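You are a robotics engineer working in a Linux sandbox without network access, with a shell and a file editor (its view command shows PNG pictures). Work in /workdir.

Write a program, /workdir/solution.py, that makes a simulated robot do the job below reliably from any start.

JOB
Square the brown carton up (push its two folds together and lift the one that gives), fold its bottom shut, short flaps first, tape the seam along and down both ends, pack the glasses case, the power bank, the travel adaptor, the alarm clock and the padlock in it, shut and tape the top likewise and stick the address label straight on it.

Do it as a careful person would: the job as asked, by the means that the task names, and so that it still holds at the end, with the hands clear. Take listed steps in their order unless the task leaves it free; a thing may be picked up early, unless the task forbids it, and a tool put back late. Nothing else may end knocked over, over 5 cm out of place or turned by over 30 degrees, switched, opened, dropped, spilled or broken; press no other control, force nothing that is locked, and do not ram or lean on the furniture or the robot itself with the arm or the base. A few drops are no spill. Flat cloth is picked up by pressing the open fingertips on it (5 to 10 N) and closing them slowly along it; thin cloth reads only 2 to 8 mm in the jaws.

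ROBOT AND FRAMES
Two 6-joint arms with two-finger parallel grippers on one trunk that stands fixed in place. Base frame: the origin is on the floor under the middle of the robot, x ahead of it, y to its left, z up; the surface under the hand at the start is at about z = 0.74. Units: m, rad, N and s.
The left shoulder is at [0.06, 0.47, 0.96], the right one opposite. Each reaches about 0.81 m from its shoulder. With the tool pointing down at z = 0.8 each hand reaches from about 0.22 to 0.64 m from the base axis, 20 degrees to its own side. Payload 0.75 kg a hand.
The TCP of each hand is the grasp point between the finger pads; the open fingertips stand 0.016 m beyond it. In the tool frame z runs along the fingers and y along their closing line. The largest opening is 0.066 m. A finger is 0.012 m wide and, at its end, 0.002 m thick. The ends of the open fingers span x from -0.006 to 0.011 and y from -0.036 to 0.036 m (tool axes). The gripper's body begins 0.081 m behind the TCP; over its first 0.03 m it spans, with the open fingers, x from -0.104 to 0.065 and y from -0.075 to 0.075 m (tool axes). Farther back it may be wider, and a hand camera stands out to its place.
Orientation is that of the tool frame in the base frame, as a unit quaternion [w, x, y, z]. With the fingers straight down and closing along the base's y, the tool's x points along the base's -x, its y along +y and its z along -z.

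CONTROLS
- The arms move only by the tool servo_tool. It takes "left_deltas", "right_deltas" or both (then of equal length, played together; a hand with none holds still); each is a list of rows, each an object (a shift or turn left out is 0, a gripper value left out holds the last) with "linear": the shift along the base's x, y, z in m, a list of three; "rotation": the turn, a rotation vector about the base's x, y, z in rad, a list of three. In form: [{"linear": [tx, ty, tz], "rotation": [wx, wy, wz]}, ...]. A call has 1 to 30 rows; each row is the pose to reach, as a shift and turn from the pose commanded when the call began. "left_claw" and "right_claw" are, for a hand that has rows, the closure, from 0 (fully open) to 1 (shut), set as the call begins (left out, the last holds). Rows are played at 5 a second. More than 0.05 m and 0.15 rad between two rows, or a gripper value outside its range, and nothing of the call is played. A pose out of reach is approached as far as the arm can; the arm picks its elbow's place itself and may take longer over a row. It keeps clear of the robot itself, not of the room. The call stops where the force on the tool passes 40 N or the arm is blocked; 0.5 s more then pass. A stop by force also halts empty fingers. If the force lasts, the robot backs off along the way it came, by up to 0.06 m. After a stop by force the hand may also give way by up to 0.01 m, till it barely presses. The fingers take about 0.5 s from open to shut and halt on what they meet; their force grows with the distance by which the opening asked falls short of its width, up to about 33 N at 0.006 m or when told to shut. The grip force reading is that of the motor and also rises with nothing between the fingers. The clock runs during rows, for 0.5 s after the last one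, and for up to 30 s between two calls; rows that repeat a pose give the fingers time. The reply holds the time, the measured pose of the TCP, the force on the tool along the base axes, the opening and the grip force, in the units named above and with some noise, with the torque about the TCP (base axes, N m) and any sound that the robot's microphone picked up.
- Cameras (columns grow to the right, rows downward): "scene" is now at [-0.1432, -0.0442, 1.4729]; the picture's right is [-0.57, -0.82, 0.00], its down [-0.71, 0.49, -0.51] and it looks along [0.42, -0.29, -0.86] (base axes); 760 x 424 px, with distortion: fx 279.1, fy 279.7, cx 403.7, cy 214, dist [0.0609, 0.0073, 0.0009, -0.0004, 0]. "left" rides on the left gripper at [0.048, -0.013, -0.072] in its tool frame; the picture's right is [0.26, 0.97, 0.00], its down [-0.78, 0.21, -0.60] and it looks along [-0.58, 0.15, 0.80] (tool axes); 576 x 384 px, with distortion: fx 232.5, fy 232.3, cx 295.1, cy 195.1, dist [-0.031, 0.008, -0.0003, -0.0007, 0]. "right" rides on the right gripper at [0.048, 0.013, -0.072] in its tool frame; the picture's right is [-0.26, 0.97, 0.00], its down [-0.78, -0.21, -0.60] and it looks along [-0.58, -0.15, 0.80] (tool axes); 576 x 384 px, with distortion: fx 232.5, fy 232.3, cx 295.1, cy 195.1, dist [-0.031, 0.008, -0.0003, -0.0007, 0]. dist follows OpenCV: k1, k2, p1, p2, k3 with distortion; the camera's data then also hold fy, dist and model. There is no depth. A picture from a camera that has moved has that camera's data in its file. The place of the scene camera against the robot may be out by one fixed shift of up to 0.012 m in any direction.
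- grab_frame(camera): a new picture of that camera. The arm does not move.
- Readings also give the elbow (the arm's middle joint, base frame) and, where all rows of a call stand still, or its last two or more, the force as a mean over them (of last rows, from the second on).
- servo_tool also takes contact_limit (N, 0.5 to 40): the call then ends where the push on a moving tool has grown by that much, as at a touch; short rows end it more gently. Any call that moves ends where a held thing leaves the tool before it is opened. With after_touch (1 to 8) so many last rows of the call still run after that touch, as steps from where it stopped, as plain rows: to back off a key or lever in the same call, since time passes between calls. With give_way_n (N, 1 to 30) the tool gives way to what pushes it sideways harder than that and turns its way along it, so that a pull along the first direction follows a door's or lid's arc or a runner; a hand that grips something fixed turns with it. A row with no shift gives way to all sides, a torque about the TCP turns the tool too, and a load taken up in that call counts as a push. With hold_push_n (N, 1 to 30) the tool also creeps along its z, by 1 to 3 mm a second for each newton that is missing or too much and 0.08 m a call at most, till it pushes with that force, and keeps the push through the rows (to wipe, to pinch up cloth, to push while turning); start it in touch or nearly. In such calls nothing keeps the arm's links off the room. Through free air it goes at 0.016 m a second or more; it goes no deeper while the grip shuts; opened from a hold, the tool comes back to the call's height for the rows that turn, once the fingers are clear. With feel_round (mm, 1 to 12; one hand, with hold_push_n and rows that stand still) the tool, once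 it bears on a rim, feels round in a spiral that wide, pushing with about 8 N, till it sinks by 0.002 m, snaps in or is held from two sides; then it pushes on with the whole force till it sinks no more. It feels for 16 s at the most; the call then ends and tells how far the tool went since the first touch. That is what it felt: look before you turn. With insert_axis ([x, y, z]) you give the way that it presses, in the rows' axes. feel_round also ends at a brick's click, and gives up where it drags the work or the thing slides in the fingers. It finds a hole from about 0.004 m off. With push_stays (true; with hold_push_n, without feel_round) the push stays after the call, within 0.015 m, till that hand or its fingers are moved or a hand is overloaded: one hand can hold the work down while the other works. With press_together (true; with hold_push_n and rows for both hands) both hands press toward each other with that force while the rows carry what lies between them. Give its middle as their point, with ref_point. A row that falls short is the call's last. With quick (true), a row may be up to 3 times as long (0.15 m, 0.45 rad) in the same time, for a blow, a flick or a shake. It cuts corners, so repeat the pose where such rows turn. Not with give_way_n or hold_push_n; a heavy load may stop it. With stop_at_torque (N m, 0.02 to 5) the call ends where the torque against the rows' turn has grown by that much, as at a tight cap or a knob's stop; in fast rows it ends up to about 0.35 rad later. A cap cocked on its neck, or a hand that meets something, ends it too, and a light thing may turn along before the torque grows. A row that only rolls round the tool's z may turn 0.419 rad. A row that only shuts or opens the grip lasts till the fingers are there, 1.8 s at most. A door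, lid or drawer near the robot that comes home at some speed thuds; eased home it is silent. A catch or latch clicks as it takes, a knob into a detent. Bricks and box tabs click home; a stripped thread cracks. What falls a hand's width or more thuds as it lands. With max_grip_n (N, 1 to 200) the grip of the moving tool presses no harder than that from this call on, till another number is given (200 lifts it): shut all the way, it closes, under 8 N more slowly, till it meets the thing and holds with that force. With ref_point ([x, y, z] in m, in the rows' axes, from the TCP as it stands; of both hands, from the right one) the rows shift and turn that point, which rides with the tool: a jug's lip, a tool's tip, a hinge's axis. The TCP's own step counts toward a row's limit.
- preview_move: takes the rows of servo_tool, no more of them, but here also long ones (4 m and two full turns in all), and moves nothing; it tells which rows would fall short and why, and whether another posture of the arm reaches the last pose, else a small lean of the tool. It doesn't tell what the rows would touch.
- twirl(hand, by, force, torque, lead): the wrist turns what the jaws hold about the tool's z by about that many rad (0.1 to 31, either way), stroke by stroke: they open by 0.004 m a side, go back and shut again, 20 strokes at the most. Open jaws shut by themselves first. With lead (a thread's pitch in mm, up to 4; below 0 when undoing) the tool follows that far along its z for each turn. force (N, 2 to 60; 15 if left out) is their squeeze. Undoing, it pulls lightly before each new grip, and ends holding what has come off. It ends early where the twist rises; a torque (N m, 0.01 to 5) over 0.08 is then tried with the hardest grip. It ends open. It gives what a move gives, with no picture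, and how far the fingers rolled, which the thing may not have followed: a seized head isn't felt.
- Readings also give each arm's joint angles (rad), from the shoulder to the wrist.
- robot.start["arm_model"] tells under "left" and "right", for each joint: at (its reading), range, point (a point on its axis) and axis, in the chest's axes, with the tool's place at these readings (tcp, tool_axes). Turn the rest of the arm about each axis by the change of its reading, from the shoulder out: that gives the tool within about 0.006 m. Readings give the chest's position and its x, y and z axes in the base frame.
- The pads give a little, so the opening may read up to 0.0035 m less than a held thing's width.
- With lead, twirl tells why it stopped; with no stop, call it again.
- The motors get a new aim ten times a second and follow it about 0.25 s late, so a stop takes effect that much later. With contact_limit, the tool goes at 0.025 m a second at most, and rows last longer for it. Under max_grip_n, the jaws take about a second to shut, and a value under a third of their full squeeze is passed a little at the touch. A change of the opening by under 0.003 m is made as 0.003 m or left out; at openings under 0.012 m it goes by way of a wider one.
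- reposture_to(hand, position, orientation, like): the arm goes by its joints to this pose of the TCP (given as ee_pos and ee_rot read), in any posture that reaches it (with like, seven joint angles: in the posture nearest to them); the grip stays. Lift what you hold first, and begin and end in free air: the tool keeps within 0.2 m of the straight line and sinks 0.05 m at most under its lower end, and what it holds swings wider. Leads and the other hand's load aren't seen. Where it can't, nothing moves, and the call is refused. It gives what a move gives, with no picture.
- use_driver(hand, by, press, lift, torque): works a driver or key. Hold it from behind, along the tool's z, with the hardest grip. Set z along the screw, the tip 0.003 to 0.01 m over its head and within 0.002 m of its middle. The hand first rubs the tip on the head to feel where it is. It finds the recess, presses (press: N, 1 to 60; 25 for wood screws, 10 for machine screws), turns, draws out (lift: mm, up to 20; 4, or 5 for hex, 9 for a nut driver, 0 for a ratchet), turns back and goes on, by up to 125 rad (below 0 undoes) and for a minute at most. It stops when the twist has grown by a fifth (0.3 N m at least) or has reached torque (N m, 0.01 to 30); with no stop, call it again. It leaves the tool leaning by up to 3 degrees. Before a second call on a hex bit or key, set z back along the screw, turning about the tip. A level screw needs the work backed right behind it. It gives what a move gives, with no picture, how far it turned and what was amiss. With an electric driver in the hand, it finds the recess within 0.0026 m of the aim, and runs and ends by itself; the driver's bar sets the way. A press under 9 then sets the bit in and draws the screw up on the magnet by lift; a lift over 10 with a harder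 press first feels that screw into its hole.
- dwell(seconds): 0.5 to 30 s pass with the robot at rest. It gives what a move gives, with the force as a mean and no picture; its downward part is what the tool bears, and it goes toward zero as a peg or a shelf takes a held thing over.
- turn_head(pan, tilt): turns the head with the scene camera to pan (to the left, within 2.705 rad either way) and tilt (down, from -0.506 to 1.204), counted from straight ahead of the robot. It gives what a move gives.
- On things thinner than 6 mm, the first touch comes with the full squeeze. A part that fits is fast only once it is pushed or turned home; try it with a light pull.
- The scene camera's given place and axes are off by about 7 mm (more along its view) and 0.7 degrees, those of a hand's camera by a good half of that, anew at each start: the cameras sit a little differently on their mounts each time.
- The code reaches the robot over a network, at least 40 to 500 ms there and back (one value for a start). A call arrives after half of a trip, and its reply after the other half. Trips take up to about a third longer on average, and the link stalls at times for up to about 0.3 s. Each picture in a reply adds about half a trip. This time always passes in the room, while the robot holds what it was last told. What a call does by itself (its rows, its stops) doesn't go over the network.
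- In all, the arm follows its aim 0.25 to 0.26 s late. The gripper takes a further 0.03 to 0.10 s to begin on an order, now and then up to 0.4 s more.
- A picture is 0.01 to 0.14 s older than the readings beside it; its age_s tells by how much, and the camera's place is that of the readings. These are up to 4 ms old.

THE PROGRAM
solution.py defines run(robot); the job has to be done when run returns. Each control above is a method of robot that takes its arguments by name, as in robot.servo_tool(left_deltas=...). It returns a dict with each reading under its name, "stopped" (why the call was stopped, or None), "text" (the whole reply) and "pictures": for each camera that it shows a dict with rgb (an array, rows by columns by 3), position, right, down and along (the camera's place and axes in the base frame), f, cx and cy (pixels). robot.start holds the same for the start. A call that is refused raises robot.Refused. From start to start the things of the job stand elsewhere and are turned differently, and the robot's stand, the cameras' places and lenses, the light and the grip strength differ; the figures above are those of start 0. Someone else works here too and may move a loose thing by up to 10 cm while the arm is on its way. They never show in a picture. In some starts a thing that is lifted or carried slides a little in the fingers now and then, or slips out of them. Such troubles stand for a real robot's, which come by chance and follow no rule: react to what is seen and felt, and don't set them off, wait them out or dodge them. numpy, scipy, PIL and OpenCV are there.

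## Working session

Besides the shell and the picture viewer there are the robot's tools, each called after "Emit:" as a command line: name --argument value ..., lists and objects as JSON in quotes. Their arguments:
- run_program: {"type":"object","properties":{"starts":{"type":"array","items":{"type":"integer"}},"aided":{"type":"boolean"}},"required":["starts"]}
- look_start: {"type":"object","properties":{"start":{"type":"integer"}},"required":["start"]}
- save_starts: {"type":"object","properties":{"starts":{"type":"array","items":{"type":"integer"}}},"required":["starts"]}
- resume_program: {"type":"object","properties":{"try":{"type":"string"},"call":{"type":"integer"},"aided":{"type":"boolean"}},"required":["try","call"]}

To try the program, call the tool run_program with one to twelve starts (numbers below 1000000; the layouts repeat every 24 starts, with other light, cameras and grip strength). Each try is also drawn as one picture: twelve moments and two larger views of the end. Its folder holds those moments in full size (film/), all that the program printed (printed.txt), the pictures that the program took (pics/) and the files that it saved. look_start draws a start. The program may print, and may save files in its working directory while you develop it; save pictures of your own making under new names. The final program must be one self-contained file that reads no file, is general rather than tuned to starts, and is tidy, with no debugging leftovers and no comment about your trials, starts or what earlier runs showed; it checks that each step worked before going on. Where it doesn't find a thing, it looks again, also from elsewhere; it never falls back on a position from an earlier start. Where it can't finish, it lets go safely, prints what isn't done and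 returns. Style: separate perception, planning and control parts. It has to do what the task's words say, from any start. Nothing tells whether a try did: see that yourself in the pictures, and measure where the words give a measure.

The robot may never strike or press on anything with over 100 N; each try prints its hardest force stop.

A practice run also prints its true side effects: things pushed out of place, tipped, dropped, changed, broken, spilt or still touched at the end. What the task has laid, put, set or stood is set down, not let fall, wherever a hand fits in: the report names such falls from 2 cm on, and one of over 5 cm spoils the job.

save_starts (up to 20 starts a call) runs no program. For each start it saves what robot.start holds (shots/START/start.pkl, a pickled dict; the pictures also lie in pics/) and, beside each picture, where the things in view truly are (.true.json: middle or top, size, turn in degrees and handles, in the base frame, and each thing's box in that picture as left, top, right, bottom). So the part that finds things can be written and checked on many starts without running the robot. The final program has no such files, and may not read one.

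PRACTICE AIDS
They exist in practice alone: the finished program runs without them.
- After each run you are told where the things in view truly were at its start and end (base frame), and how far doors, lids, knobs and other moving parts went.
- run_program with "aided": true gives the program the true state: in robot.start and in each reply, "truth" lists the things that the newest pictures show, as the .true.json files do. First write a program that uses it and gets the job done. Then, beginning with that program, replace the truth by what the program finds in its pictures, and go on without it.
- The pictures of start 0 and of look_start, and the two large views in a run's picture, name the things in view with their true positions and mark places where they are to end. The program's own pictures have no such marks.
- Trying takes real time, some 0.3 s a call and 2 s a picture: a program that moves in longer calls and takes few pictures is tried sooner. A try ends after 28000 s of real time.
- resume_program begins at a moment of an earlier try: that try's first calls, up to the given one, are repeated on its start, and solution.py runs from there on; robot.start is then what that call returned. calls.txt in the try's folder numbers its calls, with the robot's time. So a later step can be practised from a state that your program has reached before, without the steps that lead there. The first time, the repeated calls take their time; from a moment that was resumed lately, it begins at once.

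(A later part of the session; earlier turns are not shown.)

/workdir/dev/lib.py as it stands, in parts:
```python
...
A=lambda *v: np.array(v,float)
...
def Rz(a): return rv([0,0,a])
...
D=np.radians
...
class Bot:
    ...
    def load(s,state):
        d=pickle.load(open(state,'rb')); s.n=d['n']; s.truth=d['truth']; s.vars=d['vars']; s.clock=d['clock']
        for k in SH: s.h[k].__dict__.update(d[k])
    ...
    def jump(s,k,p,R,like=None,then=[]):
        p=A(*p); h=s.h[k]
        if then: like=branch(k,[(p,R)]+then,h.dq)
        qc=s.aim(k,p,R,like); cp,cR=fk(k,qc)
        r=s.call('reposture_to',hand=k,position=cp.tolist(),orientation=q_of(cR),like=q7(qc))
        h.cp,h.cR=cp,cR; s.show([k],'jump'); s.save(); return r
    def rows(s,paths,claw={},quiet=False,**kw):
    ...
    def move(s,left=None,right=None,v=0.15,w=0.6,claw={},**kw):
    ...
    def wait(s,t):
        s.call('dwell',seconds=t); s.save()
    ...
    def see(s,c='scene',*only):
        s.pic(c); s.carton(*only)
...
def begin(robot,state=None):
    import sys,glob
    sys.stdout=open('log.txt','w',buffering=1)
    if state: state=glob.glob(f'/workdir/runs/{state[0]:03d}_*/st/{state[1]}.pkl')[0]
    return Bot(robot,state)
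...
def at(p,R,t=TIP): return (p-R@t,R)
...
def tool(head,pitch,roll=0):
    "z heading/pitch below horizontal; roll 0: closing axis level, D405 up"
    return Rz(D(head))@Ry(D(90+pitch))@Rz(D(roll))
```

```bash
cd /workdir; cat dev/lib.py; cat solution.py
```

```text
import numpy as np, pickle, os, time, json, cv2
from scipy.spatial.transform import Rotation as Rot
np.set_printoptions(precision=4,suppress=True,linewidth=160)
A=lambda *v: np.array(v,float)
def unit(v): v=np.asarray(v,float); return v/np.linalg.norm(v)
def rv(v): return Rot.from_rotvec(v).as_matrix()
def Rx(a): return rv([a,0,0])
def Ry(a): return rv([0,a,0])
def Rz(a): return rv([0,0,a])
def logR(R): return Rot.from_matrix(R).as_rotvec()
def q_of(R):
    x,y,z,w=Rot.from_matrix(R).as_quat(); return [float(w),float(x),float(y),float(z)]
def R_of(q): return Rot.from_quat([q[1],q[2],q[3],q[0]]).as_matrix()
def frame(z,yhint):
    z=unit(z); y=np.array(yhint,float); y=unit(y-z*(y@z))
    return np.column_stack([np.cross(y,z),y,z])
def framex(z,xhint):
    z=unit(z); x=np.array(xhint,float); x=unit(x-z*(x@z))
    return np.column_stack([x,np.cross(z,x),z])
D=np.radians
SH={'left':A(0.06,0.47,0.96),'right':A(0.06,-0.47,0.96)}
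SG={'left':A(-1,1,1,-1,1,-1),'right':A(1,1,1,1,1,1)}
LO=A(-3.05433,-1.81514,0.03491,-3.05433,-1.8326,-3.05433); HI=A(3.05433,1.22173,3.10669,3.05433,2.19911,3.05433)
LT=0.1997
def fk(h,q,full=False):
    q=np.asarray(q)*SG[h]
    R1=Rz(q[0]); R2=R1@Ry(q[1]); e=SH[h]+R2@A(0.0596,0,0.3); R3=R2@Ry(q[2]); w=e+R3@A(0,0,0.3)
    R4=R3@Rz(q[3]); R5=R4@Ry(q[4]); R=R5@Rz(q[5]); p=w+R@A(0,0,LT)
    if full: return p,R,e,w,[R1,R2,R3,R4,R5]
    return p,R
def ik(h,p,R):
    "all in-range solutions"
    w=p-R[:,2]*LT-SH[h]; q0=np.arctan2(w[1],w[0]); r=np.hypot(w[0],w[1]); d=np.hypot(r,w[2])
    L1=np.hypot(0.0596,0.3); a=np.arctan2(0.0596,0.3)
    c=(d*d-L1*L1-0.09)/(2*L1*0.3)
    if abs(c)>1: return []
    b=np.arccos(c); q2=b+a; q1=np.arctan2(r,w[2])-np.arctan2(0.3*np.sin(b),L1+0.3*np.cos(b))-a
    M=(Rz(q0)@Ry(q1+q2)).T@R
    out=[]
    for s in (1,-1):
        q4=s*np.arccos(np.clip(M[2,2],-1,1)); q3=np.arctan2(s*M[1,2],s*M[0,2]); q5=np.arctan2(s*M[2,1],-s*M[2,0])
        q=A(q0,q1,q2,q3,q4,q5)*SG[h]
        if np.all(q>LO) and np.all(q<HI): out.append(q)
    return out
def q7(q): return [float(x) for x in (q[0],q[1],0,q[2],q[3],q[4],q[5])]
def q6(q): return A(q[0],q[1],q[3],q[4],q[5],q[6])
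def jaxes(h,q):
    p,R,e,w,Rs=fk(h,q,True); s=SG[h]
    ax=[A(0,0,1),Rs[0][:,1],Rs[1][:,1],Rs[2][:,2],Rs[3][:,1],R[:,2]]; pt=[SH[h],SH[h],e,w,w,w]
    return p,R,e,w,np.array([a*x for a,x in zip(ax,s)]),np.array(pt)
def gtorque(h,q,load=None):
    p,R,e,w,ax,pt=jaxes(h,q)
    ms=[(0.8,SH[h]+(e-SH[h])*0.7,2),(0.32,e+(w-e)*0.35,3),(0.41,e+(w-e)*0.83,4),(0.115,w+R[:,2]*0.047,5),(0.55,w+R@A(-0.012,0,0.1),6)]
    if load: ms.append((load[0],p+R@load[1],6))
    t=np.zeros(6)
    for m,c,n in ms: t[:n]+=(np.cross(c-pt[:n],A(0,0,-9.81*m))*ax[:n]).sum(1)
    return t
COMP=A(0.011,0.003,0.0026,0.013,0.013,0.03)
def near(h,p,R,q):
    s=ik(h,p,R)
    if not s: raise ValueError(f'no ik {h} {p} {R[:,2]}')
    return min(s,key=lambda x:np.abs(x-q).sum())
def branch(k,poses,q0):
    best=[]
    for q in ik(k,*poses[0]):
        qq=q; m=9
        for (p0,R0),(p1,R1) in zip(poses,poses[1:]):
            for f in np.linspace(0,1,9)[1:]:
                S=ik(k,p0+f*(p1-p0),rv(f*logR(R1@R0.T))@R0)
                q2=min(S,key=lambda x:np.abs(x-qq).sum()) if S else qq+9
                m=min(m,(q2-LO).min(),(HI-q2).min(),1.2-np.abs(q2-qq).max()); qq=q2
        best.append((min(m,0.15)-0.001*np.abs(q-q0).sum(),q))
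    if not best: raise ValueError(f'no ik {k} {poses[0]}')
    m,q=max(best,key=lambda x:x[0])
    if m<0: import sys; sys.stderr.write(f'no clean branch {k} {m}\n')
    return q
OFF14={'right':D([-1.38,-0.1,0.1,4.5,-0.42,-0.15]),'left':D([-0.05,0.05,-0.35,-0.34,0.67,-2.4])}
MOUNT14={'right':np.r_[D([-0.41,-0.37,0.13]),0.0047,0.0001,-0.0033],'left':np.r_[D([-0.14,-0.25,0.33]),0,-0.0003,0.0044]}
class Hand: pass
class Bot:
    def __init__(s,robot,state=None):
        s.r=robot; s.h={k:Hand() for k in SH}; s.n=0; s.truth={}; s.log=[]; s.clock=0; s.vars={}
        for k in SH: s.h[k].off=OFF14[k]
        if state: s.load(state)
        else:
            s.take(robot.start)
            for k,h in s.h.items():
                h.cp,h.cR=h.rp.copy(),h.rR.copy(); h.dp,h.dR=h.p,h.R; h.dq=h.q+h.off; h.dir=np.zeros(6); h.load=None
    def load(s,state):
        d=pickle.load(open(state,'rb')); s.n=d['n']; s.truth=d['truth']; s.vars=d['vars']; s.clock=d['clock']
        for k in SH: s.h[k].__dict__.update(d[k])
    def save(s):
        os.makedirs('st',exist_ok=True)
        pickle.dump({'n':s.n,'truth':s.truth,'vars':s.vars,'clock':s.clock,**{k:s.h[k].__dict__ for k in SH}},open(f'st/{s.n}.pkl','wb'))
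    def take(s,r):
        for t in r.get('truth',[]): s.truth[t['name']]=dict(t,n=s.n)
        s.last=r
        if 'left_ee_pos' not in r: return
        s.clock=r['clock']
        for k,h in s.h.items():
            h.q=q6(r[k+'_joint angles']); h.rp=A(*r[k+'_ee_pos']); h.rR=R_of(r[k+'_ee_rot']); p0,R0=fk(k,h.q); h.p,h.R=fk(k,h.q+h.off); h.p=h.p+h.rp-p0; h.f=A(*r[k+'_wrist_force']); h.t=A(*r[k+'_ft_torque'])
            h.open=r[k+'_opening']; h.grip=r[k+'_gripper_force']
    def call(s,name,**kw):
        s.n+=1
        try: r=getattr(s.r,name)(**kw)
        except s.r.Refused as e:
            print('REFUSED',name,e); s.save(); raise
        s.take(r); return r
    def show(s,hs,tag=''):
        for k in hs:
            h=s.h[k]; print(f'[{s.n} t={s.clock}] {tag} {k[0]} p={h.p.round(3)} err={((h.p-h.dp)*1000).round(1)} rerr={np.degrees(logR(h.R@h.dR.T)).round(1)} f={h.f} op={h.open} g={h.grip}'+(f' STOP {s.last["stopped"]}' if s.last.get('stopped') else ''))
        for l in s.last['text'].split('\n'):
            if not l.startswith(('stops so far','clock','left_','right_','chest','head','left joints','right joints')): print('   >>',l)
    def aim(s,k,p,R,q=None):
        h=s.h[k]; q=near(k,p,R,h.dq) if q is None else q
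        h.dir=np.clip(h.dir+(q-h.dq)/0.003,-1,1); h.dq=q; h.dp,h.dR=p,R
        g=gtorque(k,q,h.load); fr=A(2,5+1.3*abs(g[1]),3+1.3*abs(g[2]),3,3,3)*1e-3*0.85
        qc=q-h.off-COMP*g+fr*h.dir
        F=getattr(h,'F',None)
        if F is not None:
            h.Fn=getattr(h,'Fn',np.zeros(3)); d=F-h.Fn; h.Fn=h.Fn+d*min(1,getattr(h,'Frate',2.5)/(np.linalg.norm(d)+1e-9))
            _,_,_,_,ax,pt=jaxes(k,q); qc=qc+COMP*(np.cross(p+R@getattr(h,'Fat',np.zeros(3))-pt,h.Fn)*ax).sum(1)
        return qc
    def jump(s,k,p,R,like=None,then=[]):
        p=A(*p); h=s.h[k]
        if then: like=branch(k,[(p,R)]+then,h.dq)
        qc=s.aim(k,p,R,like); cp,cR=fk(k,qc)
        r=s.call('reposture_to',hand=k,position=cp.tolist(),orientation=q_of(cR),like=q7(qc))
        h.cp,h.cR=cp,cR; s.show([k],'jump'); s.save(); return r
    def rows(s,paths,claw={},quiet=False,**kw):
        "paths: hand -> list of poses (one per row)"
        n=max(len(v) for v in paths.values())
        for i in range(0,n,30):
            a=dict(kw)
            for k,v in paths.items():
                h=s.h[k]; v=[fk(k,s.aim(k,A(*p),R)) for p,R in (v+[v[-1]]*(n-len(v)))[i:i+30]]
                a[k+'_deltas']=[{'linear':(p-h.cp).tolist(),'rotation':logR(R@h.cR.T).tolist()} for p,R in v]
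                if k in claw and i==0: a[k+'_claw']=float(claw[k])
                h.np_,h.nR=v[-1]
            r=s.call('servo_tool',**a)
            for k in paths: h=s.h[k]; h.cp,h.cR=A(*h.np_),h.nR
            if not quiet or r['stopped']: s.show(paths,'rows')
            if r['stopped']:
                for k in paths:
                    h=s.h[k]; h.dp,h.dR,h.dq=h.p,h.R,h.q+h.off; h.dir=np.zeros(6); h.cp,h.cR=h.rp,h.rR; h.Fn=np.zeros(3)
            s.save()
            if r['stopped']: break
        return r
    def move(s,left=None,right=None,v=0.15,w=0.6,claw={},**kw):
        "each hand: a pose or list of way poses; (p,None) keeps the turn"
        W={k:(x if isinstance(x,list) else [x]) for k,x in (('left',left),('right',right)) if x is not None}
        m=max(len(x) for x in W.values()); cur={k:(s.h[k].dp,s.h[k].dR) for k in W}
        dense={k:[cur[k]] for k in W}; T=[0]
        for j in range(m):
            t=1e-4
            for k in W:
                p,R=W[k][min(j,len(W[k])-1)]; p0,R0=dense[k][-1]
                p=p0 if p is None else A(*p); R=R0 if R is None else R
                dense[k].append((p,R)); t=max(t,np.linalg.norm(p-p0)/v,np.linalg.norm(logR(R@R0.T))/w)
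            T.append(T[-1]+t)
        n=max(1,int(np.ceil(T[-1]/0.2))); paths={k:[] for k in W}
        for t in np.linspace(0,T[-1],n+1)[1:]:
            j=min(np.searchsorted(T,t),m); f=(t-T[j-1])/(T[j]-T[j-1])
            for k in W:
                (p0,R0),(p1,R1)=dense[k][j-1],dense[k][j]
                paths[k].append((p0+f*(p1-p0),rv(f*logR(R1@R0.T))@R0))
        return s.rows(paths,claw,**kw)
    def grip(s,k,c,n=3,**kw):
        h=s.h[k]; return s.rows({k:[(h.dp,h.dR)]*n},{k:c},**kw)
    def pic(s,c,tag=None):
        r=s.call('grab_frame',camera=c); s.save(); p=dict(r['pictures'][c])
        if c in SH:
            h=s.h[c]; p0,R0=fk(c,h.q); p1,R1=fk(c,h.q+h.off); m=MOUNT14[c]; Q=R1@rv(m[:3])@R0.T; p['raw']={a:p[a] for a in('position','right','down','along')}
            p['position']=p1+R1@(R0.T@(p['position']-p0)+m[3:])
            for a in('right','down','along'): p[a]=Q@p[a]
        os.makedirs('my',exist_ok=True)
        name=f'my/{s.n:03d}_{c}'+(f'_{tag}' if tag else '')
        cv2.imwrite(name+'.png',p['rgb'][:,:,::-1]); pickle.dump({'pic':p,'truth':r.get('truth'),'hands':{k:dict(s.h[k].__dict__) for k in SH}},open(name+'.pkl','wb'))
        return p
    def head(s,pan,tilt):
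        s.call('turn_head',pan=pan,tilt=tilt); s.save()
    def wait(s,t):
        s.call('dwell',seconds=t); s.save()
    def carton(s,*only):
        out=[]; o2=[]
        for n,t in s.truth.items():
            if t['n']!=s.n: continue
            if 'now' in t: out.append(f"{n.replace('brown carton ','').replace(' flap','').replace(' wall','').replace(' bottom','B').replace(' top','T')}={t['now']:g}")
            elif n=='brown carton' or any(o in n for o in only) or ('tape' in n and 'gun' not in n): o2.append(f"{n.split()[-1]} {t.get('centre',t.get('top'))} yaw {t.get('yaw')} tilt {t.get('tilt')}")
        print('    T',' '.join(sorted(out)),'|','; '.join(o2))
    def see(s,c='scene',*only):
        s.pic(c); s.carton(*only)
def project(pic,P):
    P=np.atleast_2d(P)-pic['position']; x=P@pic['right']; y=P@pic['down']; z=P@pic['along']; x=x/z; y=y/z
    k1,k2,p1,p2,k3=pic['dist']; r2=x*x+y*y; g=1+k1*r2+k2*r2*r2+k3*r2**3
    return np.stack([pic['cx']+pic['f']*(x*g+2*p1*x*y+p2*(r2+2*x*x)),pic['cy']+pic['fy']*(y*g+p1*(r2+2*y*y)+2*p2*x*y)],1)
def rays(pic,uv):
    K=np.array([[pic['f'],0,pic['cx']],[0,pic['fy'],pic['cy']],[0,0,1]])
    n=cv2.undistortPoints(np.asarray(uv,float).reshape(-1,1,2),K,np.asarray(pic['dist'],float)).reshape(-1,2)
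    return n[:,:1]*pic['right']+n[:,1:]*pic['down']+pic['along']
def onz(pic,uv,z):
    d=rays(pic,uv); return pic['position']+d*((z-pic['position'][2])/d[:,2])[:,None]
def planeview(pic,o,ex,ey,rx,ry,res=0.0005,grid=0.02):
    xs=np.arange(rx[0],rx[1],res); ys=np.arange(ry[0],ry[1],res); X,Y=np.meshgrid(xs,ys)
    uv=project(pic,o+X.reshape(-1,1)*ex+Y.reshape(-1,1)*ey).astype(np.float32).reshape(*X.shape,2)
    im=cv2.remap(np.ascontiguousarray(pic['rgb'][:,:,::-1]),uv[...,0],uv[...,1],cv2.INTER_CUBIC)
    if grid:
        g=im.copy()
        for v in np.arange(np.ceil(rx[0]/grid),rx[1]/grid)*grid:
            u=int(round((v-rx[0])/res)); cv2.line(g,(u,0),(u,im.shape[0]),(0,255,255),1); cv2.putText(im,f'{v*100:.0f}',(u+2,10),0,0.38,(0,0,255),1)
        for v in np.arange(np.ceil(ry[0]/grid),ry[1]/grid)*grid:
            u=int(round((v-ry[0])/res)); cv2.line(g,(0,u),(im.shape[1],u),(0,255,255),1); cv2.putText(im,f'{v*100:.0f}',(0,u-2),0,0.38,(0,0,255),1)
        im=cv2.addWeighted(im,0.75,g,0.25,0)
    return im

def begin(robot,state=None):
    import sys,glob
    sys.stdout=open('log.txt','w',buffering=1)
    if state: state=glob.glob(f'/workdir/runs/{state[0]:03d}_*/st/{state[1]}.pkl')[0]
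    return Bot(robot,state)
DOWN=frame([0,0,-1],[0,1,0])
TIP=A(0.0037,0,0.016); Z=A(0,0,1)
def at(p,R,t=TIP): return (p-R@t,R)
def aimz(head,pitch): return A(np.cos(D(head))*np.cos(D(pitch)),np.sin(D(head))*np.cos(D(pitch)),-np.sin(D(pitch)))
def tool(head,pitch,roll=0):
    "z heading/pitch below horizontal; roll 0: closing axis level, D405 up"
    return Rz(D(head))@Ry(D(90+pitch))@Rz(D(roll))
import sys; sys.path.insert(0,'/workdir/dev')
from lib import *
def run(robot):
    b=begin(robot,(34,112)); HL,HR=b.h['left'],b.h['right']
    c=A(0.4545,-0.166,0.74); Y=Rz(D(20)); U=Y[:,1]; W=Y[:,0]
    def flap(sg,a,r=0.065,out=0):
        a=D(a); return c+U*sg*0.1215+Z*0.19+r*(-sg*np.sin(a)*U+np.cos(a)*Z)+(0.0035+out)*(sg*np.cos(a)*U+np.sin(a)*Z)
    def P(sg,a,out=0): return at(flap(sg,a,0.065,out+0.003),Y@tool(-90*sg,np.interp(a,(0,90,125),(40,52,66)),0))
    b.jump('left',*P(1,0,0.03),then=[P(1,92)]); b.jump('right',*P(-1,0,0.03),then=[P(-1,125)])
    b.move(left=P(1,0),right=P(-1,0),v=0.05); b.see()
    def go(a0,a1):
        aa=np.linspace(a0,a1,max(2,int(abs(a1-a0)/10)+1))[1:]
        b.move(left=[P(1,min(a,92)) for a in aa],right=[P(-1,a) for a in aa],v=0.06)
    go(0,30); b.see(); go(30,60); b.see(); go(60,122); b.see()
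    for t in (0,10,30,60):
        while t>0: b.wait(min(t,30)); t-=30
        go(122,10); b.see(); b.wait(5); b.see(); go(10,122)
    go(122,10)
```

```bash
cd /workdir; ls runs/035_start14/my | tail -3; cat dev/view.py; cat dev/dry; cat dev/log; python3 dev/view.py 035 2 1.5 c:250,80,650,380 147; tail -5 runs/035_start14/log.txt
```

```text
143_scene.png
145_scene.pkl
145_scene.png
import sys,glob,os,cv2
sys.path.insert(0,'/workdir/tmp'); from mont import *
# view.py run [cols] [scale] [filter...]
def last(): return sorted(glob.glob('/workdir/runs/*'),key=os.path.getmtime)[-1]
run=sys.argv[1]; run=last() if run=='last' else glob.glob(f'/workdir/runs/{run}*')[0]
cols=int(sys.argv[2]); sc=float(sys.argv[3]); flt=sys.argv[4:]
crop=None
if flt and flt[0].startswith('c:'): crop=list(map(int,flt[0][2:].split(','))); flt=flt[1:]
ims=[]
for f in sorted(glob.glob(run+'/my/*.png')):
    b=os.path.basename(f)
    if flt and not any(x in b for x in flt): continue
    i=cv2.imread(f)
    if 'scene' in b:
        if crop: i=i[crop[1]:crop[3],crop[0]:crop[2]]; i=cv2.resize(i,None,fx=576/i.shape[1],fy=576/i.shape[1],interpolation=cv2.INTER_CUBIC)
    else: i=cv2.rotate(i,cv2.ROTATE_180)
    i=i.copy(); cv2.putText(i,b[:-4],(4,16),0,0.55,(0,0,255),2); ims.append(i)
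cv2.imwrite('/workdir/tmp/v.png',montage(ims,cols,sc)); print(run,len(ims))
#!/usr/bin/env python3
import sys,os,pickle,runpy,io; sys.path.insert(0,'/workdir/dev')
import lib; from lib import *
os.makedirs('/workdir/tmp/dry',exist_ok=True); os.chdir('/workdir/tmp/dry')
class R:
    class Refused(Exception): pass
    start=pickle.load(open('/workdir/shots/14/start.pkl','rb'))
def call(s,name,**kw):
    s.n+=1
    for k,h in s.h.items():
        if hasattr(h,'dq'): h.p,h.R,h.q=h.dp,h.dR,h.dq-h.off
        if k+'_deltas' in kw:
            p=np.zeros(3);Q=np.eye(3)
            for d in kw[k+'_deltas']:
                p2=A(*d['linear']);Q2=rv(d['rotation'])
                if np.linalg.norm(p2-p)>0.05 or np.linalg.norm(logR(Q2@Q.T))>0.15: sys.stderr.write(f'step too big call {s.n} {k}\n')
                p,Q=p2,Q2
    s.last={'stopped':None,'text':'','pictures':R.start['pictures']}; return s.last
Bot.see=lambda s,*a:(call(s,"x"),s.truth.__setitem__("brown carton left wall",{"now":50}))
Bot.call=call; Bot.save=lambda s:None; Bot.pic=lambda s,c,t=None:call(s,'x')['pictures'][c]
oa=Bot.aim
def aim(s,k,p,R_,q=None):
    q0=s.h[k].dq; r=oa(s,k,p,R_,q)
    if np.abs(r-q0).max()>0.6 and sys._getframe(1).f_code.co_name!='jump': sys.stderr.write(f'joint jump call {s.n} {k} {q0.round(2)} {r.round(2)}\n')
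    if np.any(r<LO+0.01) or np.any(r>HI-0.01): sys.stderr.write(f'limit call {s.n} {k} {r.round(2)}\n')
    return r
Bot.aim=aim
runpy.run_path('/workdir/solution.py')['run'](R()); sys.stderr.write('dry ok\n')
#!/bin/bash
d=$(ls -dt /workdir/runs/*/ | head -1); echo $d; cat $d/log.txt | sed 's/  */ /g' | sed -E 's/ (back|front|left|right)[BT]=-?0(\.[0-4])? / /g; s/ (back|front|left|right)[BT]=-?0(\.[0-4])? / /g; s/ rows / /; s/\[ /[/g; s/ \]/]/g' | grep -E "${2:-.}" | tail -${1:-100}; cat $d/printed.txt | tail -8
    T back=92 backB=0 frontB=0.2 left=88 leftB=48.8 right=88 rightB=70.6 rightT=0.2 | carton [0.363, -0.208, 0.886] yaw -69.0 tilt 90
[146 t=327.6] rows l p=[ 0.435 -0.106  0.958] err=[1.9 1.  9.3] rerr=[-0.9 -0.7  0. ] f=[-11.5  16.4   0.3] op=0.066 g=0.0
[146 t=327.6] rows r p=[ 0.475 -0.224  0.921] err=[-1.9  4.3  3.8] rerr=[ 0.7 -0.1  0.1] f=[1.3 0.9 5.9] op=0.066 g=0.0
[147 t=330.6] rows l p=[ 0.412 -0.048  1.009] err=[ 0.3 -0.6  0.6] rerr=[ 0.  -0.3 -0.2] f=[ 11.4 -14.5  -0.2] op=0.066 g=0.0
[147 t=330.6] rows r p=[ 0.497 -0.285  1.01 ] err=[-0.2 -0.5  1.9] rerr=[-0.  -0.3  0.1] f=[-12.1  -1.5  -1.1] op=0.066 g=0.1Traceback (most recent call last):
  File "/workdir/dev/view.py", line 18, in <module>
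    cv2.imwrite('/workdir/tmp/v.png',montage(ims,cols,sc)); print(run,len(ims))
                                     ~~~~~~~^^^^^^^^^^^^^
  File "/workdir/tmp/mont.py", line 4, in montage
    h=max(i.shape[0] for i in ims); w=max(i.shape[1] for i in ims)
ValueError: max() iterable argument is empty
```

```bash
cd /workdir; python3 dev/view.py 035 1 1.6 c:250,60,650,380 145; ls start0/pics shots/14/pics; python3 - <<'E'
import json
t=json.load(open('/workdir/shots/14/pics/000_scene.true.json'))
for x in (t if isinstance(t,list) else t['things']): print(x)
E
```

```text
/workdir/runs/035_start14 1
shots/14/pics:
000_left.json
000_left.png
000_left.true.json
000_right.json
000_right.png
000_right.true.json
000_scene.json
000_scene.png
000_scene.true.json

start0/pics:
000_left.json
000_left.png
000_right.json
000_right.png
000_scene.json
000_scene.png
{'name': 'brown carton', 'centre': [0.497, -0.145, 0.742], 'size': [0.25, 0.096, 0.004], 'yaw': -90.0, 'tilt': 0, 'foot_top_z': [0.74, 0.743]}
{'name': 'glasses case', 'centre': [0.437, 0.213, 0.757], 'size': [0.14, 0.052, 0.034], 'yaw': -2.0, 'tilt': 0, 'foot_top_z': [0.74, 0.774], 'box': [317, 234, 345, 280]}
{'name': 'brown carton inside', 'top': [0.455, -0.145, 0.841], 'size': [0.238, 0.183], 'yaw': -90.0}
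{'name': 'power bank', 'centre': [0.427, 0.128, 0.751], 'size': [0.092, 0.048, 0.022], 'yaw': 3.0, 'tilt': 0, 'foot_top_z': [0.74, 0.762], 'box': [353, 245, 372, 277]}
{'name': 'travel adaptor', 'centre': [0.559, 0.03, 0.759], 'size': [0.048, 0.048, 0.038], 'yaw': -88.0, 'tilt': 0, 'foot_top_z': [0.74, 0.778], 'box': [391, 213, 408, 232]}
{'name': 'alarm clock', 'centre': [0.487, 0.043, 0.752], 'size': [0.056, 0.054, 0.025], 'yaw': -95.0, 'tilt': 0, 'foot_top_z': [0.74, 0.765], 'box': [384, 233, 404, 253]}
{'name': 'padlock', 'centre': [0.41, 0.307, 0.749], 'size': [0.038, 0.064, 0.018], 'yaw': -45.0, 'tilt': 0, 'foot_top_z': [0.74, 0.758], 'box': [286, 258, 308, 279]}
{'name': 'address label', 'centre': [0.63, 0.168, 0.815], 'size': [0.092, 0.13, 0.0], 'yaw': -90.0, 'tilt': 0, 'foot_top_z': [0.815, 0.816], 'box': [338, 178, 370, 208]}
{'name': 'brown carton left bottom flap', 'centre': [0.403, -0.117, 0.749], 'handles': [[0.362, -0.149, 0.75]], 'moves': 'turns', 'axis': [0.0, -1.0, 0.03], 'pivot': [0.453, -0.117, 0.749], 'now': 0.0, 'shut_open': [90.0, 0.0], 'box': [417, 252, 492, 286]}
{'name': 'brown carton front bottom flap', 'centre': [0.399, -0.145, 0.742], 'handles': [[0.358, -0.104, 0.742]], 'moves': 'turns', 'axis': [0.0, 1.0, 0.0], 'pivot': [0.449, -0.145, 0.742], 'now': 0.0, 'shut_open': [90.0, 0.0], 'box': [417, 256, 514, 289]}
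{'name': 'label feeder', 'centre': [0.648, 0.168, 0.777], 'size': [0.12, 0.118, 0.075], 'yaw': -90.0, 'tilt': 0, 'foot_top_z': [0.74, 0.815], 'box': [335, 176, 377, 216]}
{'name': 'brown carton left wall', 'centre': [0.497, -0.117, 0.749], 'moves': 'turns', 'axis': [-1.0, 0.0, 0.0], 'pivot': [0.497, -0.215, 0.751], 'now': 2.0, 'shut_open': [90.0, 0.0], 'box': [416, 228, 487, 255]}
{'name': 'brown carton back bottom flap', 'centre': [0.399, -0.34, 0.752], 'handles': [[0.358, -0.381, 0.752]], 'moves': 'turns', 'axis': [0.0, -1.0, 0.0], 'pivot': [0.449, -0.34, 0.752], 'now': 0.0, 'shut_open': [90.0, 0.0], 'box': [489, 254, 595, 287]}
{'name': 'brown carton right bottom flap', 'centre': [0.403, -0.368, 0.745], 'handles': [[0.362, -0.336, 0.744]], 'moves': 'turns', 'axis': [0.0, 1.0, -0.03], 'pivot': [0.453, -0.368, 0.745], 'now': -0.0, 'shut_open': [90.0, 0.0], 'box': [516, 286, 543, 287]}
```

View /workdir/tmp/v.png

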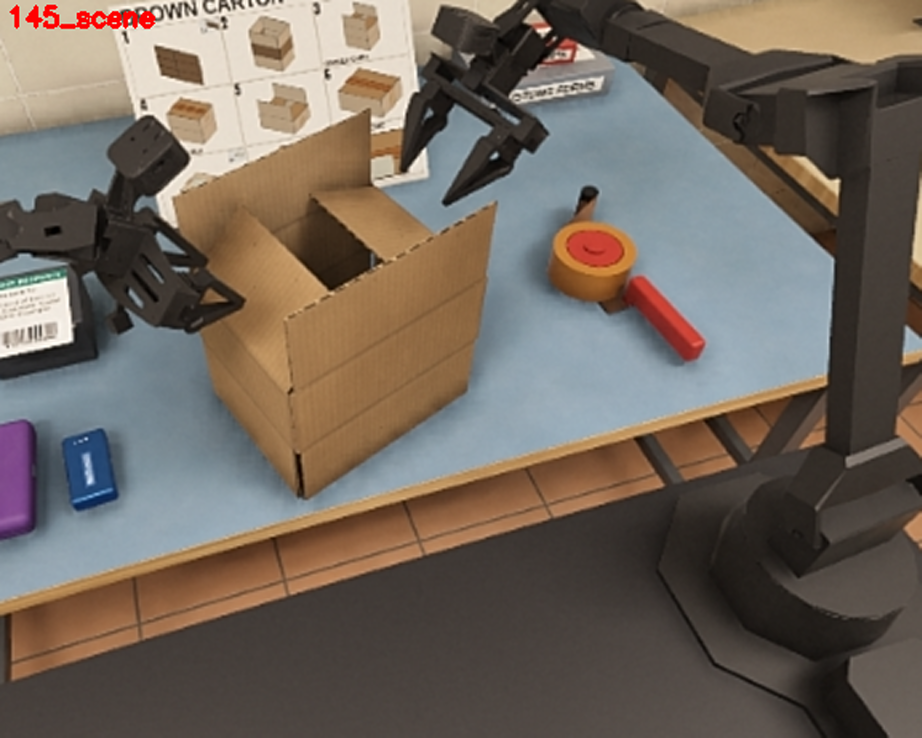

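```bash
cd /workdir; cat dev/exp_stand4.py; cat > solution.py <<'E'
import sys; sys.path.insert(0,'/workdir/dev')
from lib import *
def run(robot):
    b=begin(robot,(35,147)); HL,HR=b.h['left'],b.h['right']
    def sq(c,w,sg,out):
        Y=Rz(D(w)); return at(c+Y@A(0,sg*(0.125+out),0),Y@tool(-90*sg,20,0))
    c0=A(0.458,-0.175,0.886); c1=A(0.455,-0.10,0.886)
    for k,sg in(('left',1),('right',-1)):
        p,R=sq(c0,21,sg,0.05); b.move(**{k:[(p+Z*0.1,R),(p,R)]})
    b.move(left=sq(c0,21,1,0),right=sq(c0,21,-1,0),v=0.05)
    U=Rz(D(21))[:,1]; HL.F=-6*U; HR.F=6*U
    b.rows({'left':[sq(c0,21,1,0)]*4,'right':[sq(c0,21,-1,0)]*4})
    U=Rz(D(30))[:,1]; HL.F=-6*U; HR.F=6*U
    P=[(c0+Z*0.012,21),(c1+Z*0.012,35),(c1,35)]
    b.move(left=[sq(c,w,1,0) for c,w in P],right=[sq(c,w,-1,0) for c,w in P],v=0.06)
    HL.F=HR.F=np.zeros(3)
    b.move(left=sq(c1,35,1,0.03),right=sq(c1,35,-1,0.03),v=0.03); b.see()
    c=A(0.455,-0.10,0.934); Y=Rz(D(35)); W=Y[:,0]; U=Y[:,1]
    def P(sg,a,out=0,r=0.07):
        u=0.03*np.cos(D(a))+0.005
        a_=D(a); p=c+W*sg*0.0945+U*sg*u*0.5+r*(-sg*np.sin(a_)*W+np.cos(a_)*Z)+(0.0035+out+0.002)*(sg*np.cos(a_)*W+np.sin(a_)*Z)
        return at(p,Y@tool(-90*sg-22,np.interp(a,(0,90),(33,48)),0))
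    b.move(left=(HL.dp+Z*0.2,None),right=(HR.dp+Z*0.2,None),claw={'left':1,'right':1})
    for k,sg in(('left',1),('right',-1)):
        p,R=P(sg,0,0.03); b.jump(k,p+Z*0.07,R,then=[P(sg,0),P(sg,90)])
    b.move(left=P(1,0,0.03),right=P(-1,0,0.03)); b.move(left=P(1,0,0.003),right=P(-1,0,0.003),v=0.04); b.see()
    def go(a0,a1):
        aa=np.linspace(a0,a1,max(2,int(abs(a1-a0)/10)+1))[1:]
        b.move(left=[P(1,a) for a in aa],right=[P(-1,a) for a in aa],v=0.05)
    go(0,30); b.see(); go(30,60); b.see(); go(60,94); b.see(); b.wait(10); go(94,30); b.see()
E
dev/dry 2>&1 | tail
```

```text
import sys; sys.path.insert(0,'/workdir/dev')
from lib import *
def run(robot):
    b=begin(robot,(31,89)); HL,HR=b.h['left'],b.h['right']
    c=A(0.498,-0.117,0.7435); Y=Rz(D(2)); U=Y[:,1]; W=Y[:,0]; a=95.7
    def wall(sg,a,s,out=0): a=D(a); return c+U*sg*0.1215+s*(-np.cos(a)*U+np.sin(a)*Z)+sg*(0.0035+out)*(np.sin(a)*U+np.cos(a)*Z)
    s=0.12; RL=Y@tool(-90,0,90); RR=Y@tool(90,0,0)
    m=c+Z*0.095; pl=wall(1,90,s)-m; pr=wall(-1,90,s)-m
    def both(t,z):
        Q=rv(U*D(t)); f=t/90; Yw=Rz(D(18*f)); p=A(m[0]-0.04*f,m[1]-0.05*f,z)
        return at(p+Yw@Q@pl,Yw@Q@RL),at(p+Yw@Q@pr,Yw@Q@RR),Yw@U
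    T=((0,0.86),(25,0.905),(50,0.925),(75,0.912),(90,0.895),(90,0.883)); P=[both(*t) for t in T]
    b.rows({'left':[(HL.dp,HL.dR)]*3,'right':[(HR.dp,HR.dR)]*3},{'left':0,'right':0})
    b.jump('left',*at(wall(1,a,s,0.05),RL),then=[p[0] for p in P]); b.jump('right',*at(wall(-1,a,s,0.05),RR),then=[p[1] for p in P])
    b.move(left=at(wall(1,a,s,0.005),RL),right=at(wall(-1,a,s,0.005),RR),v=0.05); b.see()
    HL.F=-U*10+Z*0.6; HR.F=U*10+Z*0.6; b.rows({'left':[at(wall(1,90,s),RL)]*5,'right':[at(wall(-1,90,s),RR)]*5}); b.see()
    for l,r,U2 in P:
        HL.F=-U2*10+Z*0.6; HR.F=U2*10+Z*0.6; b.move(left=l,right=r,v=0.05); b.see()
    HL.F=HR.F=A(0,0,0)
    for i in range(2): b.move(left=(HL.dp+U2*0.02,None),right=(HR.dp-U2*0.02,None),v=0.03); b.see()
  File "/workdir/dev/dry", line 23, in aim
    q0=s.h[k].dq; r=oa(s,k,p,R_,q)
                    ~~^^^^^^^^^^^^
  File "/workdir/dev/lib.py", line 115, in aim
    h=s.h[k]; q=near(k,p,R,h.dq) if q is None else q
                ~~~~^^^^^^^^^^^^
  File "/workdir/dev/lib.py", line 61, in near
    if not s: raise ValueError(f'no ik {h} {p} {R[:,2]}')
              ^^^^^^^^^^^^^^^^^^^^^^^^^^^^^^^^^^^^^^^^^^^
ValueError: no ik right [ 0.5461 -0.2301  0.8949] [-0.539   0.7698 -0.342 ]
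```

```bash
cd /workdir; python3 - <<'E'
s=open('solution.py').read()
s=s.replace("Y@tool(-90*sg,20,0))","Y@(tool(-90,20,0) if sg>0 else tool(68,0,90)))")
s=s.replace("p,R=sq(c0,21,sg,0.05); b.move(**{k:[(p+Z*0.1,R),(p,R)]})","p,R=sq(c0,21,sg,0.05); b.jump(k,p+Z*0.1,R,then=[(p,R),sq(c1,35,sg,0)]); b.move(**{k:(p,R)})")
s=s.replace("b.move(left=(HL.dp+Z*0.2,None),right=(HR.dp+Z*0.2,None),claw","b.move(left=(HL.dp+Z*0.2+U*0.03,None),right=(HR.dp+Z*0.2-U*0.03-W*0.05,None),claw")
open('solution.py','w').write(s)
E
dev/dry 2>&1 | tail -4
```

```text
joint jump call 156 left [ 0.97 -0.06  2.08  0.11 -0.09 -0.1 ] [ 0.97 -0.14  2.02 -1.23 -0.    1.29]
dry ok
```

```bash
cd /workdir; python3 - <<'E'
s=open('solution.py').read()
s=s.replace("b.move(left=(HL.dp+Z*0.2+U*0.03,None),right=(HR.dp+Z*0.2-U*0.03-W*0.05,None),claw={'left':1,'right':1})","b.move(left=(HL.dp+U*0.03,None),right=(HR.dp-U*0.03-W*0.03,None),claw={'left':1,'right':1}); b.jump('left',HL.dp+Z*0.22,Y@tool(-90,40,0)); b.jump('right',HR.dp+Z*0.22,Y@tool(60,40,0))")
open('solution.py','w').write(s)
E
dev/dry 2>&1 | tail -4
```

```text
dry ok
```

Emit:
resume_program --try "035_start14" --call 147 --aided true

```text
start 14: the program ran to its end; ended at 384 s after 26 calls; force stops 0; side effects: post carton back bottom is still touched; post carton front bottom is still touched; picture: runs/036_start14/film.png
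truly, at the start (base frame, m): brown carton middle [0.497, -0.145, 0.742], turned -90.0 degrees; glasses case middle [0.437, 0.213, 0.757], turned -2.0 degrees; brown carton inside top [0.455, -0.145, 0.841], turned -90.0 degrees; power bank middle [0.427, 0.128, 0.751], turned 3.0 degrees; travel adaptor middle [0.559, 0.03, 0.759], turned -88.0 degrees; alarm clock middle [0.487, 0.043, 0.752], turned -95.0 degrees; padlock middle [0.41, 0.307, 0.749], turned -45.0 degrees; address label middle [0.63, 0.168, 0.815], turned -90.0 degrees; brown carton left bottom flap middle [0.403, -0.117, 0.749], turned to 0.0 degrees (shut 90.0, open 0.0); brown carton front bottom flap middle [0.399, -0.145, 0.742], turned to 0.0 degrees (shut 90.0, open 0.0); label feeder middle [0.648, 0.168, 0.777], turned -90.0 degrees; brown carton left wall middle [0.497, -0.117, 0.749], turned to 2.0 degrees (shut 90.0, open 0.0); brown carton back bottom flap middle [0.399, -0.34, 0.752], turned to 0.0 degrees (shut 90.0, open 0.0); brown carton right bottom flap middle [0.403, -0.368, 0.745], turned to -0.0 degrees (shut 90.0, open 0.0)
truly, at the end (base frame, m): brown carton middle [0.437, -0.131, 0.886], turned -46.0 degrees; glasses case middle [0.437, 0.213, 0.757], turned -2.0 degrees; power bank middle [0.427, 0.129, 0.751], turned 3.0 degrees; travel adaptor middle [0.592, 0.328, 0.759], turned -90.0 degrees; alarm clock middle [0.5, 0.343, 0.752], turned -95.0 degrees; padlock middle [0.41, 0.307, 0.749], turned -45.0 degrees; address label middle [0.63, 0.168, 0.815], turned -90.0 degrees; brown carton front bottom flap middle [0.439, -0.129, 0.984], turned to 2.1 degrees (shut 90.0, open 0.0); brown carton back bottom flap middle [0.581, 0.002, 0.984], turned to 3.3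 degrees (shut 90.0, open 0.0); brown carton back wall middle [0.583, 0.004, 0.886], turned to 90.8 degrees (shut 90.0, open 0.0); brown carton right bottom flap middle [0.566, -0.121, 0.947], turned to 70.2 degrees (shut 90.0, open 0.0); brown carton left bottom flap middle [0.448, 0.002, 0.963], turned to 48.6 degrees (shut 90.0, open 0.0); brown carton right wall middle [0.598, -0.155, 0.886], turned to 89.2 degrees (shut 90.0, open 0.0); brown carton left wall middle [0.423, 0.029, 0.886], turned to 89.2 degrees (shut 90.0, open 0.0); brown carton front top flap middle [0.436, -0.132, 0.789], turned to -1.2 degrees (shut 90.0, open 0.0); brown carton back top flap middle [0.58, 0.002, 0.789], turned to 4.5 degrees (shut 90.0, open 0.0)
truly, parts that move: brown carton left bottom flap turns from 90 (shut) to 0 (open) degrees: 0 at the start, 0 to 82.4 on the way, 48.6 at the end; brown carton front bottom flap turns from 90 (shut) to 0 (open) degrees: 0 at the start, 0 to 2.2 on the way, 2.1 at the end; brown carton left wall turns from 90 (shut) to 0 (open) degrees: 2 at the start, 2 to 89.7 on the way, 89.2 at the end; brown carton back bottom flap turns from 90 (shut) to 0 (open) degrees: 0 at the start, -0.1 to 3.9 on the way, 3.3 at the end; brown carton right bottom flap turns from 90 (shut) to 0 (open) degrees: -0 at the start, -0 to 116.2 on the way, 70.2 at the end; brown carton right wall turns from 90 (shut) to 0 (open) degrees: 89.7 at the start, 87.9 to 89.7 on the way, 89.2 at the end; brown carton left top flap turns from 90 (shut) to 0 (open) degrees: -0 at the start, -0 to -0 on the way, -0 at the end; brown carton right top flap turns from 90 (shut) to 0 (open) degrees: 0.2 at the start, 0.2 to 0.2 on the way, 0.2 at the end
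```

```bash
cd /workdir; dev/log 60 | cut -c1-200; python3 dev/view.py last 3 0.8 c:250,60,650,380
```

```text
/workdir/runs/036_start14/
[148 t=333.4] jump l p=[0.39 0. 0.995] err=[-0.3 -1.2 -0.4] rerr=[0. 0.2 -0.2] f=[7. -10. -4.5] op=0.066 g=0.2
[149 t=335.0] l p=[0.39 0.003 0.897] err=[-0.6 1.4 2.4] rerr=[-0.4 -0.1 -0.1] f=[1.8 -1.2 4.6] op=0.066 g=0.1
[150 t=336.9] jump r p=[0.524 -0.355 0.988] err=[-0.1 -0.4 2.2] rerr=[-0.2 -0.4 0.3] f=[0.6 0.3 3.3] op=0.066 g=0.1
[151 t=338.5] r p=[0.525 -0.355 0.889] err=[0.8 -0.7 2.9] rerr=[0. -0.1 -0.2] f=[-8.9 1.2 3.8] op=0.066 g=0.1
[152 t=340.6] l p=[0.408 -0.043 0.895] err=[-0.1 2.9 0.5] rerr=[0.1 -0.1 0.1] f=[-8. 12.5 2.8] op=0.066 g=0.0
[152 t=340.6] r p=[0.509 -0.314 0.887] err=[2.9 -6.4 0.9] rerr=[0.1 -0.2 -0.9] f=[10.1 -3.5 -9.1] op=0.066 g=0.1
[153 t=342.2] l p=[0.409 -0.043 0.894] err=[0.6 2.2 -1.] rerr=[0.3 -0.1 0.1] f=[-9.1 15.7 4.4] op=0.066 g=0.2
[153 t=342.2] r p=[0.509 -0.315 0.887] err=[3.2 -6.8 0.7] rerr=[0.1 -0.4 -1.] f=[9.1 -6.9 -8.2] op=0.066 g=0.1
[154 t=345.0] l p=[0.375 0.013 0.898] err=[-0.9 -0.8 2.8] rerr=[-0.4 -0.3 -0.2] f=[-1.6 3.6 5.1] op=0.066 g=0.1
[154 t=345.0] r p=[0.537 -0.227 0.889] err=[3.3 -10.2 3.2] rerr=[-0. -0.4 -0.9] f=[-7.3 -7.5 3.1] op=0.066 g=0.1
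[155 t=347.0] l p=[0.358 0.037 0.895] err=[-0.2 -1.4 -0.1] rerr=[-0.1 -0.3 -0.2] f=[5.2 -9.1 -7.4] op=0.066 g=0.1
[155 t=347.0] r p=[0.551 -0.242 0.889] err=[-0.1 0.2 2.6] rerr=[0. -0.3 0.2] f=[-12.1 -0.4 4.2] op=0.066 g=0.2
 T back=92.1 left=87.9 leftB=48.5 right=87.9 rightB=70.3 | carton [0.368, -0.161, 0.886] yaw -53.0 tilt 90
[157 t=349.3] l p=[0.34 0.062 0.896] err=[-0.7 -0.9 0.9] rerr=[-0.3 -0.2 -0.2] f=[5.3 -8.7 -7.6] op=0.0 g=14.5
[157 t=349.3] r p=[0.545 -0.285 0.887] err=[1. -1.1 1.] rerr=[0.2 -0.1 0.1] f=[14.4 0.1 -9.1] op=0.0 g=14.9
[158 t=351.8] jump l p=[0.34 0.061 1.114] err=[-0.6 -1.4 -1.2] rerr=[-0.3 -0.2 -0.3] f=[0.1 -1.7 -7.] op=0.0 g=15.1
[159 t=353.4] jump r p=[0.544 -0.283 1.108] err=[0. 0.6 1.7] rerr=[0.3 -0.3 0.1] f=[7. 0.1 -1.3] op=0.0 g=15.0
[160 t=355.6] jump l p=[0.55 0.002 1.088] err=[1.1 1.7 2.6] rerr=[-0. -0.3 0.3] f=[-19.3 12.1 -6.5] op=0.0 g=14.9
[161 t=357.6] jump r p=[0.361 -0.2 1.086] err=[0.2 0.4 0.1] rerr=[-0.3 -0. 0.1] f=[10.4 3. 1.2] op=0.0 g=15.2
[162 t=359.1] l p=[0.551 0.001 1.015] err=[2.5 0.8 -1.] rerr=[0.1 -0.2 0.3] f=[15.7 -10.3 2.3] op=0.0 g=15.1
[162 t=359.1] r p=[0.36 -0.2 1.016] err=[-0.6 0.4 0.1] rerr=[-0. -0. 0.4] f=[1.1 0.1 4.] op=0.0 g=15.2
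[163 t=360.7] l p=[0.528 -0.016 1.016] err=[0.8 -0.4 0.1] rerr=[0.2 0. 0.] f=[19.3 -12.1 0.1] op=0.0 g=15.2
[163 t=360.7] r p=[0.384 -0.185 1.016] err=[0.7 -0.7 0.] rerr=[0.1 -0.1 -0.1] f=[-8.4 -4.3 0.1] op=0.0 g=15.1
 T back=92 backT=0.9 frontB=0.7 left=88 leftB=48.5 right=88 rightB=70.3 | carton [0.373, -0.159, 0.886] yaw -53.0 tilt 90
[165 t=363.0] l p=[0.546 0.005 1.016] err=[49.4 45.3 5.4] rerr=[-0.3 -0.7 5.9] f=[-4.7 17.6 1.8] op=0.0 g=14.4
[165 t=363.0] r p=[0.417 -0.169 1.015] err=[3.9 -9.1 5.3] rerr=[0.4 -0.6 -0.5] f=[-14.7 -14.6 6.7] op=0.0 g=14.0
 T back=90.8 backB=3.8 backT=4.6 frontB=2.2 left=89.2 leftB=48.6 right=89.2 rightB=70.3 | carton [0.403, -0.144, 0.886] yaw -51.0 tilt 90
[167 t=365.0] l p=[0.562 0.017 1.011] err=[85.1 79.2 23.8] rerr=[-2.7 -2.4 8.8] f=[14.7 -9.4 3.9] op=0.0 g=15.3 STOP stopped in row 4 (left hand): the arm was blocked (hand on something outside); the 
[167 t=365.0] r p=[0.432 -0.158 1.007] err=[-1.1 -20.3 19.4] rerr=[2.8 -0.9 -0.1] f=[10.5 4.7 -1.5] op=0.0 g=15.4 STOP stopped in row 4 (left hand): the arm was blocked (hand on something outside); th
 >> stopped in row 4 (left hand): the arm was blocked (hand on something outside); the commanded pose is now the measured one
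 T back=90.9 backB=3.5 frontB=1.9 left=89.1 leftB=48.6 right=89.1 rightB=70.2 | carton [0.419, -0.135, 0.886] yaw -49.0 tilt 90
[169 t=368.5] l p=[0.568 0.024 1.009] err=[96. 101.3 60.1] rerr=[-5.3 -4.7 11.2] f=[12.2 -8.7 4.6] op=0.0 g=14.8 STOP stopped in row 11 (left hand): the arm was blocked (hand on something outside); th
[169 t=368.5] r p=[0.444 -0.156 1.007] err=[6.1 -33.2 58.5] rerr=[6. -1.9 -0.9] f=[2.8 1.5 0.1] op=0.0 g=15.3 STOP stopped in row 11 (left hand): the arm was blocked (hand on something outside); the c
 >> stopped in row 11 (left hand): the arm was blocked (hand on something outside); the commanded pose is now the measured one
 T back=90.8 backB=3.6 backT=4.3 frontB=2.2 frontT=-1.5 left=89.2 leftB=48.6 right=89.2 rightB=70.2 | carton [0.429, -0.134, 0.886] yaw -47.0 tilt 90
[172 t=382.9] l p=[0.575 0.03 1.007] err=[79. 70.7 -2.7] rerr=[5.9 -1.9 12.6] f=[-1.6 1. -0.1] op=0.0 g=15.4 STOP stopped in row 12 (left hand): the arm was blocked (hand on something outside); the co
[172 t=382.9] r p=[0.451 -0.152 1.001] err=[37.3 7.2 -8.7] rerr=[-5.2 -5.4 -1.5] f=[-1.7 -0.4 0.] op=0.0 g=15.0 STOP stopped in row 12 (left hand): the arm was blocked (hand on something outside); the
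 >> stopped in row 12 (left hand): the arm was blocked (hand on something outside); the commanded pose is now the measured one
 T back=90.8 backB=3.3 backT=4.5 frontB=2.1 frontT=-1.2 left=89.2 leftB=48.6 right=89.2 rightB=70.2 | carton [0.437, -0.131, 0.886] yaw -46.0 tilt 90
/workdir/runs/036_start14 6
```

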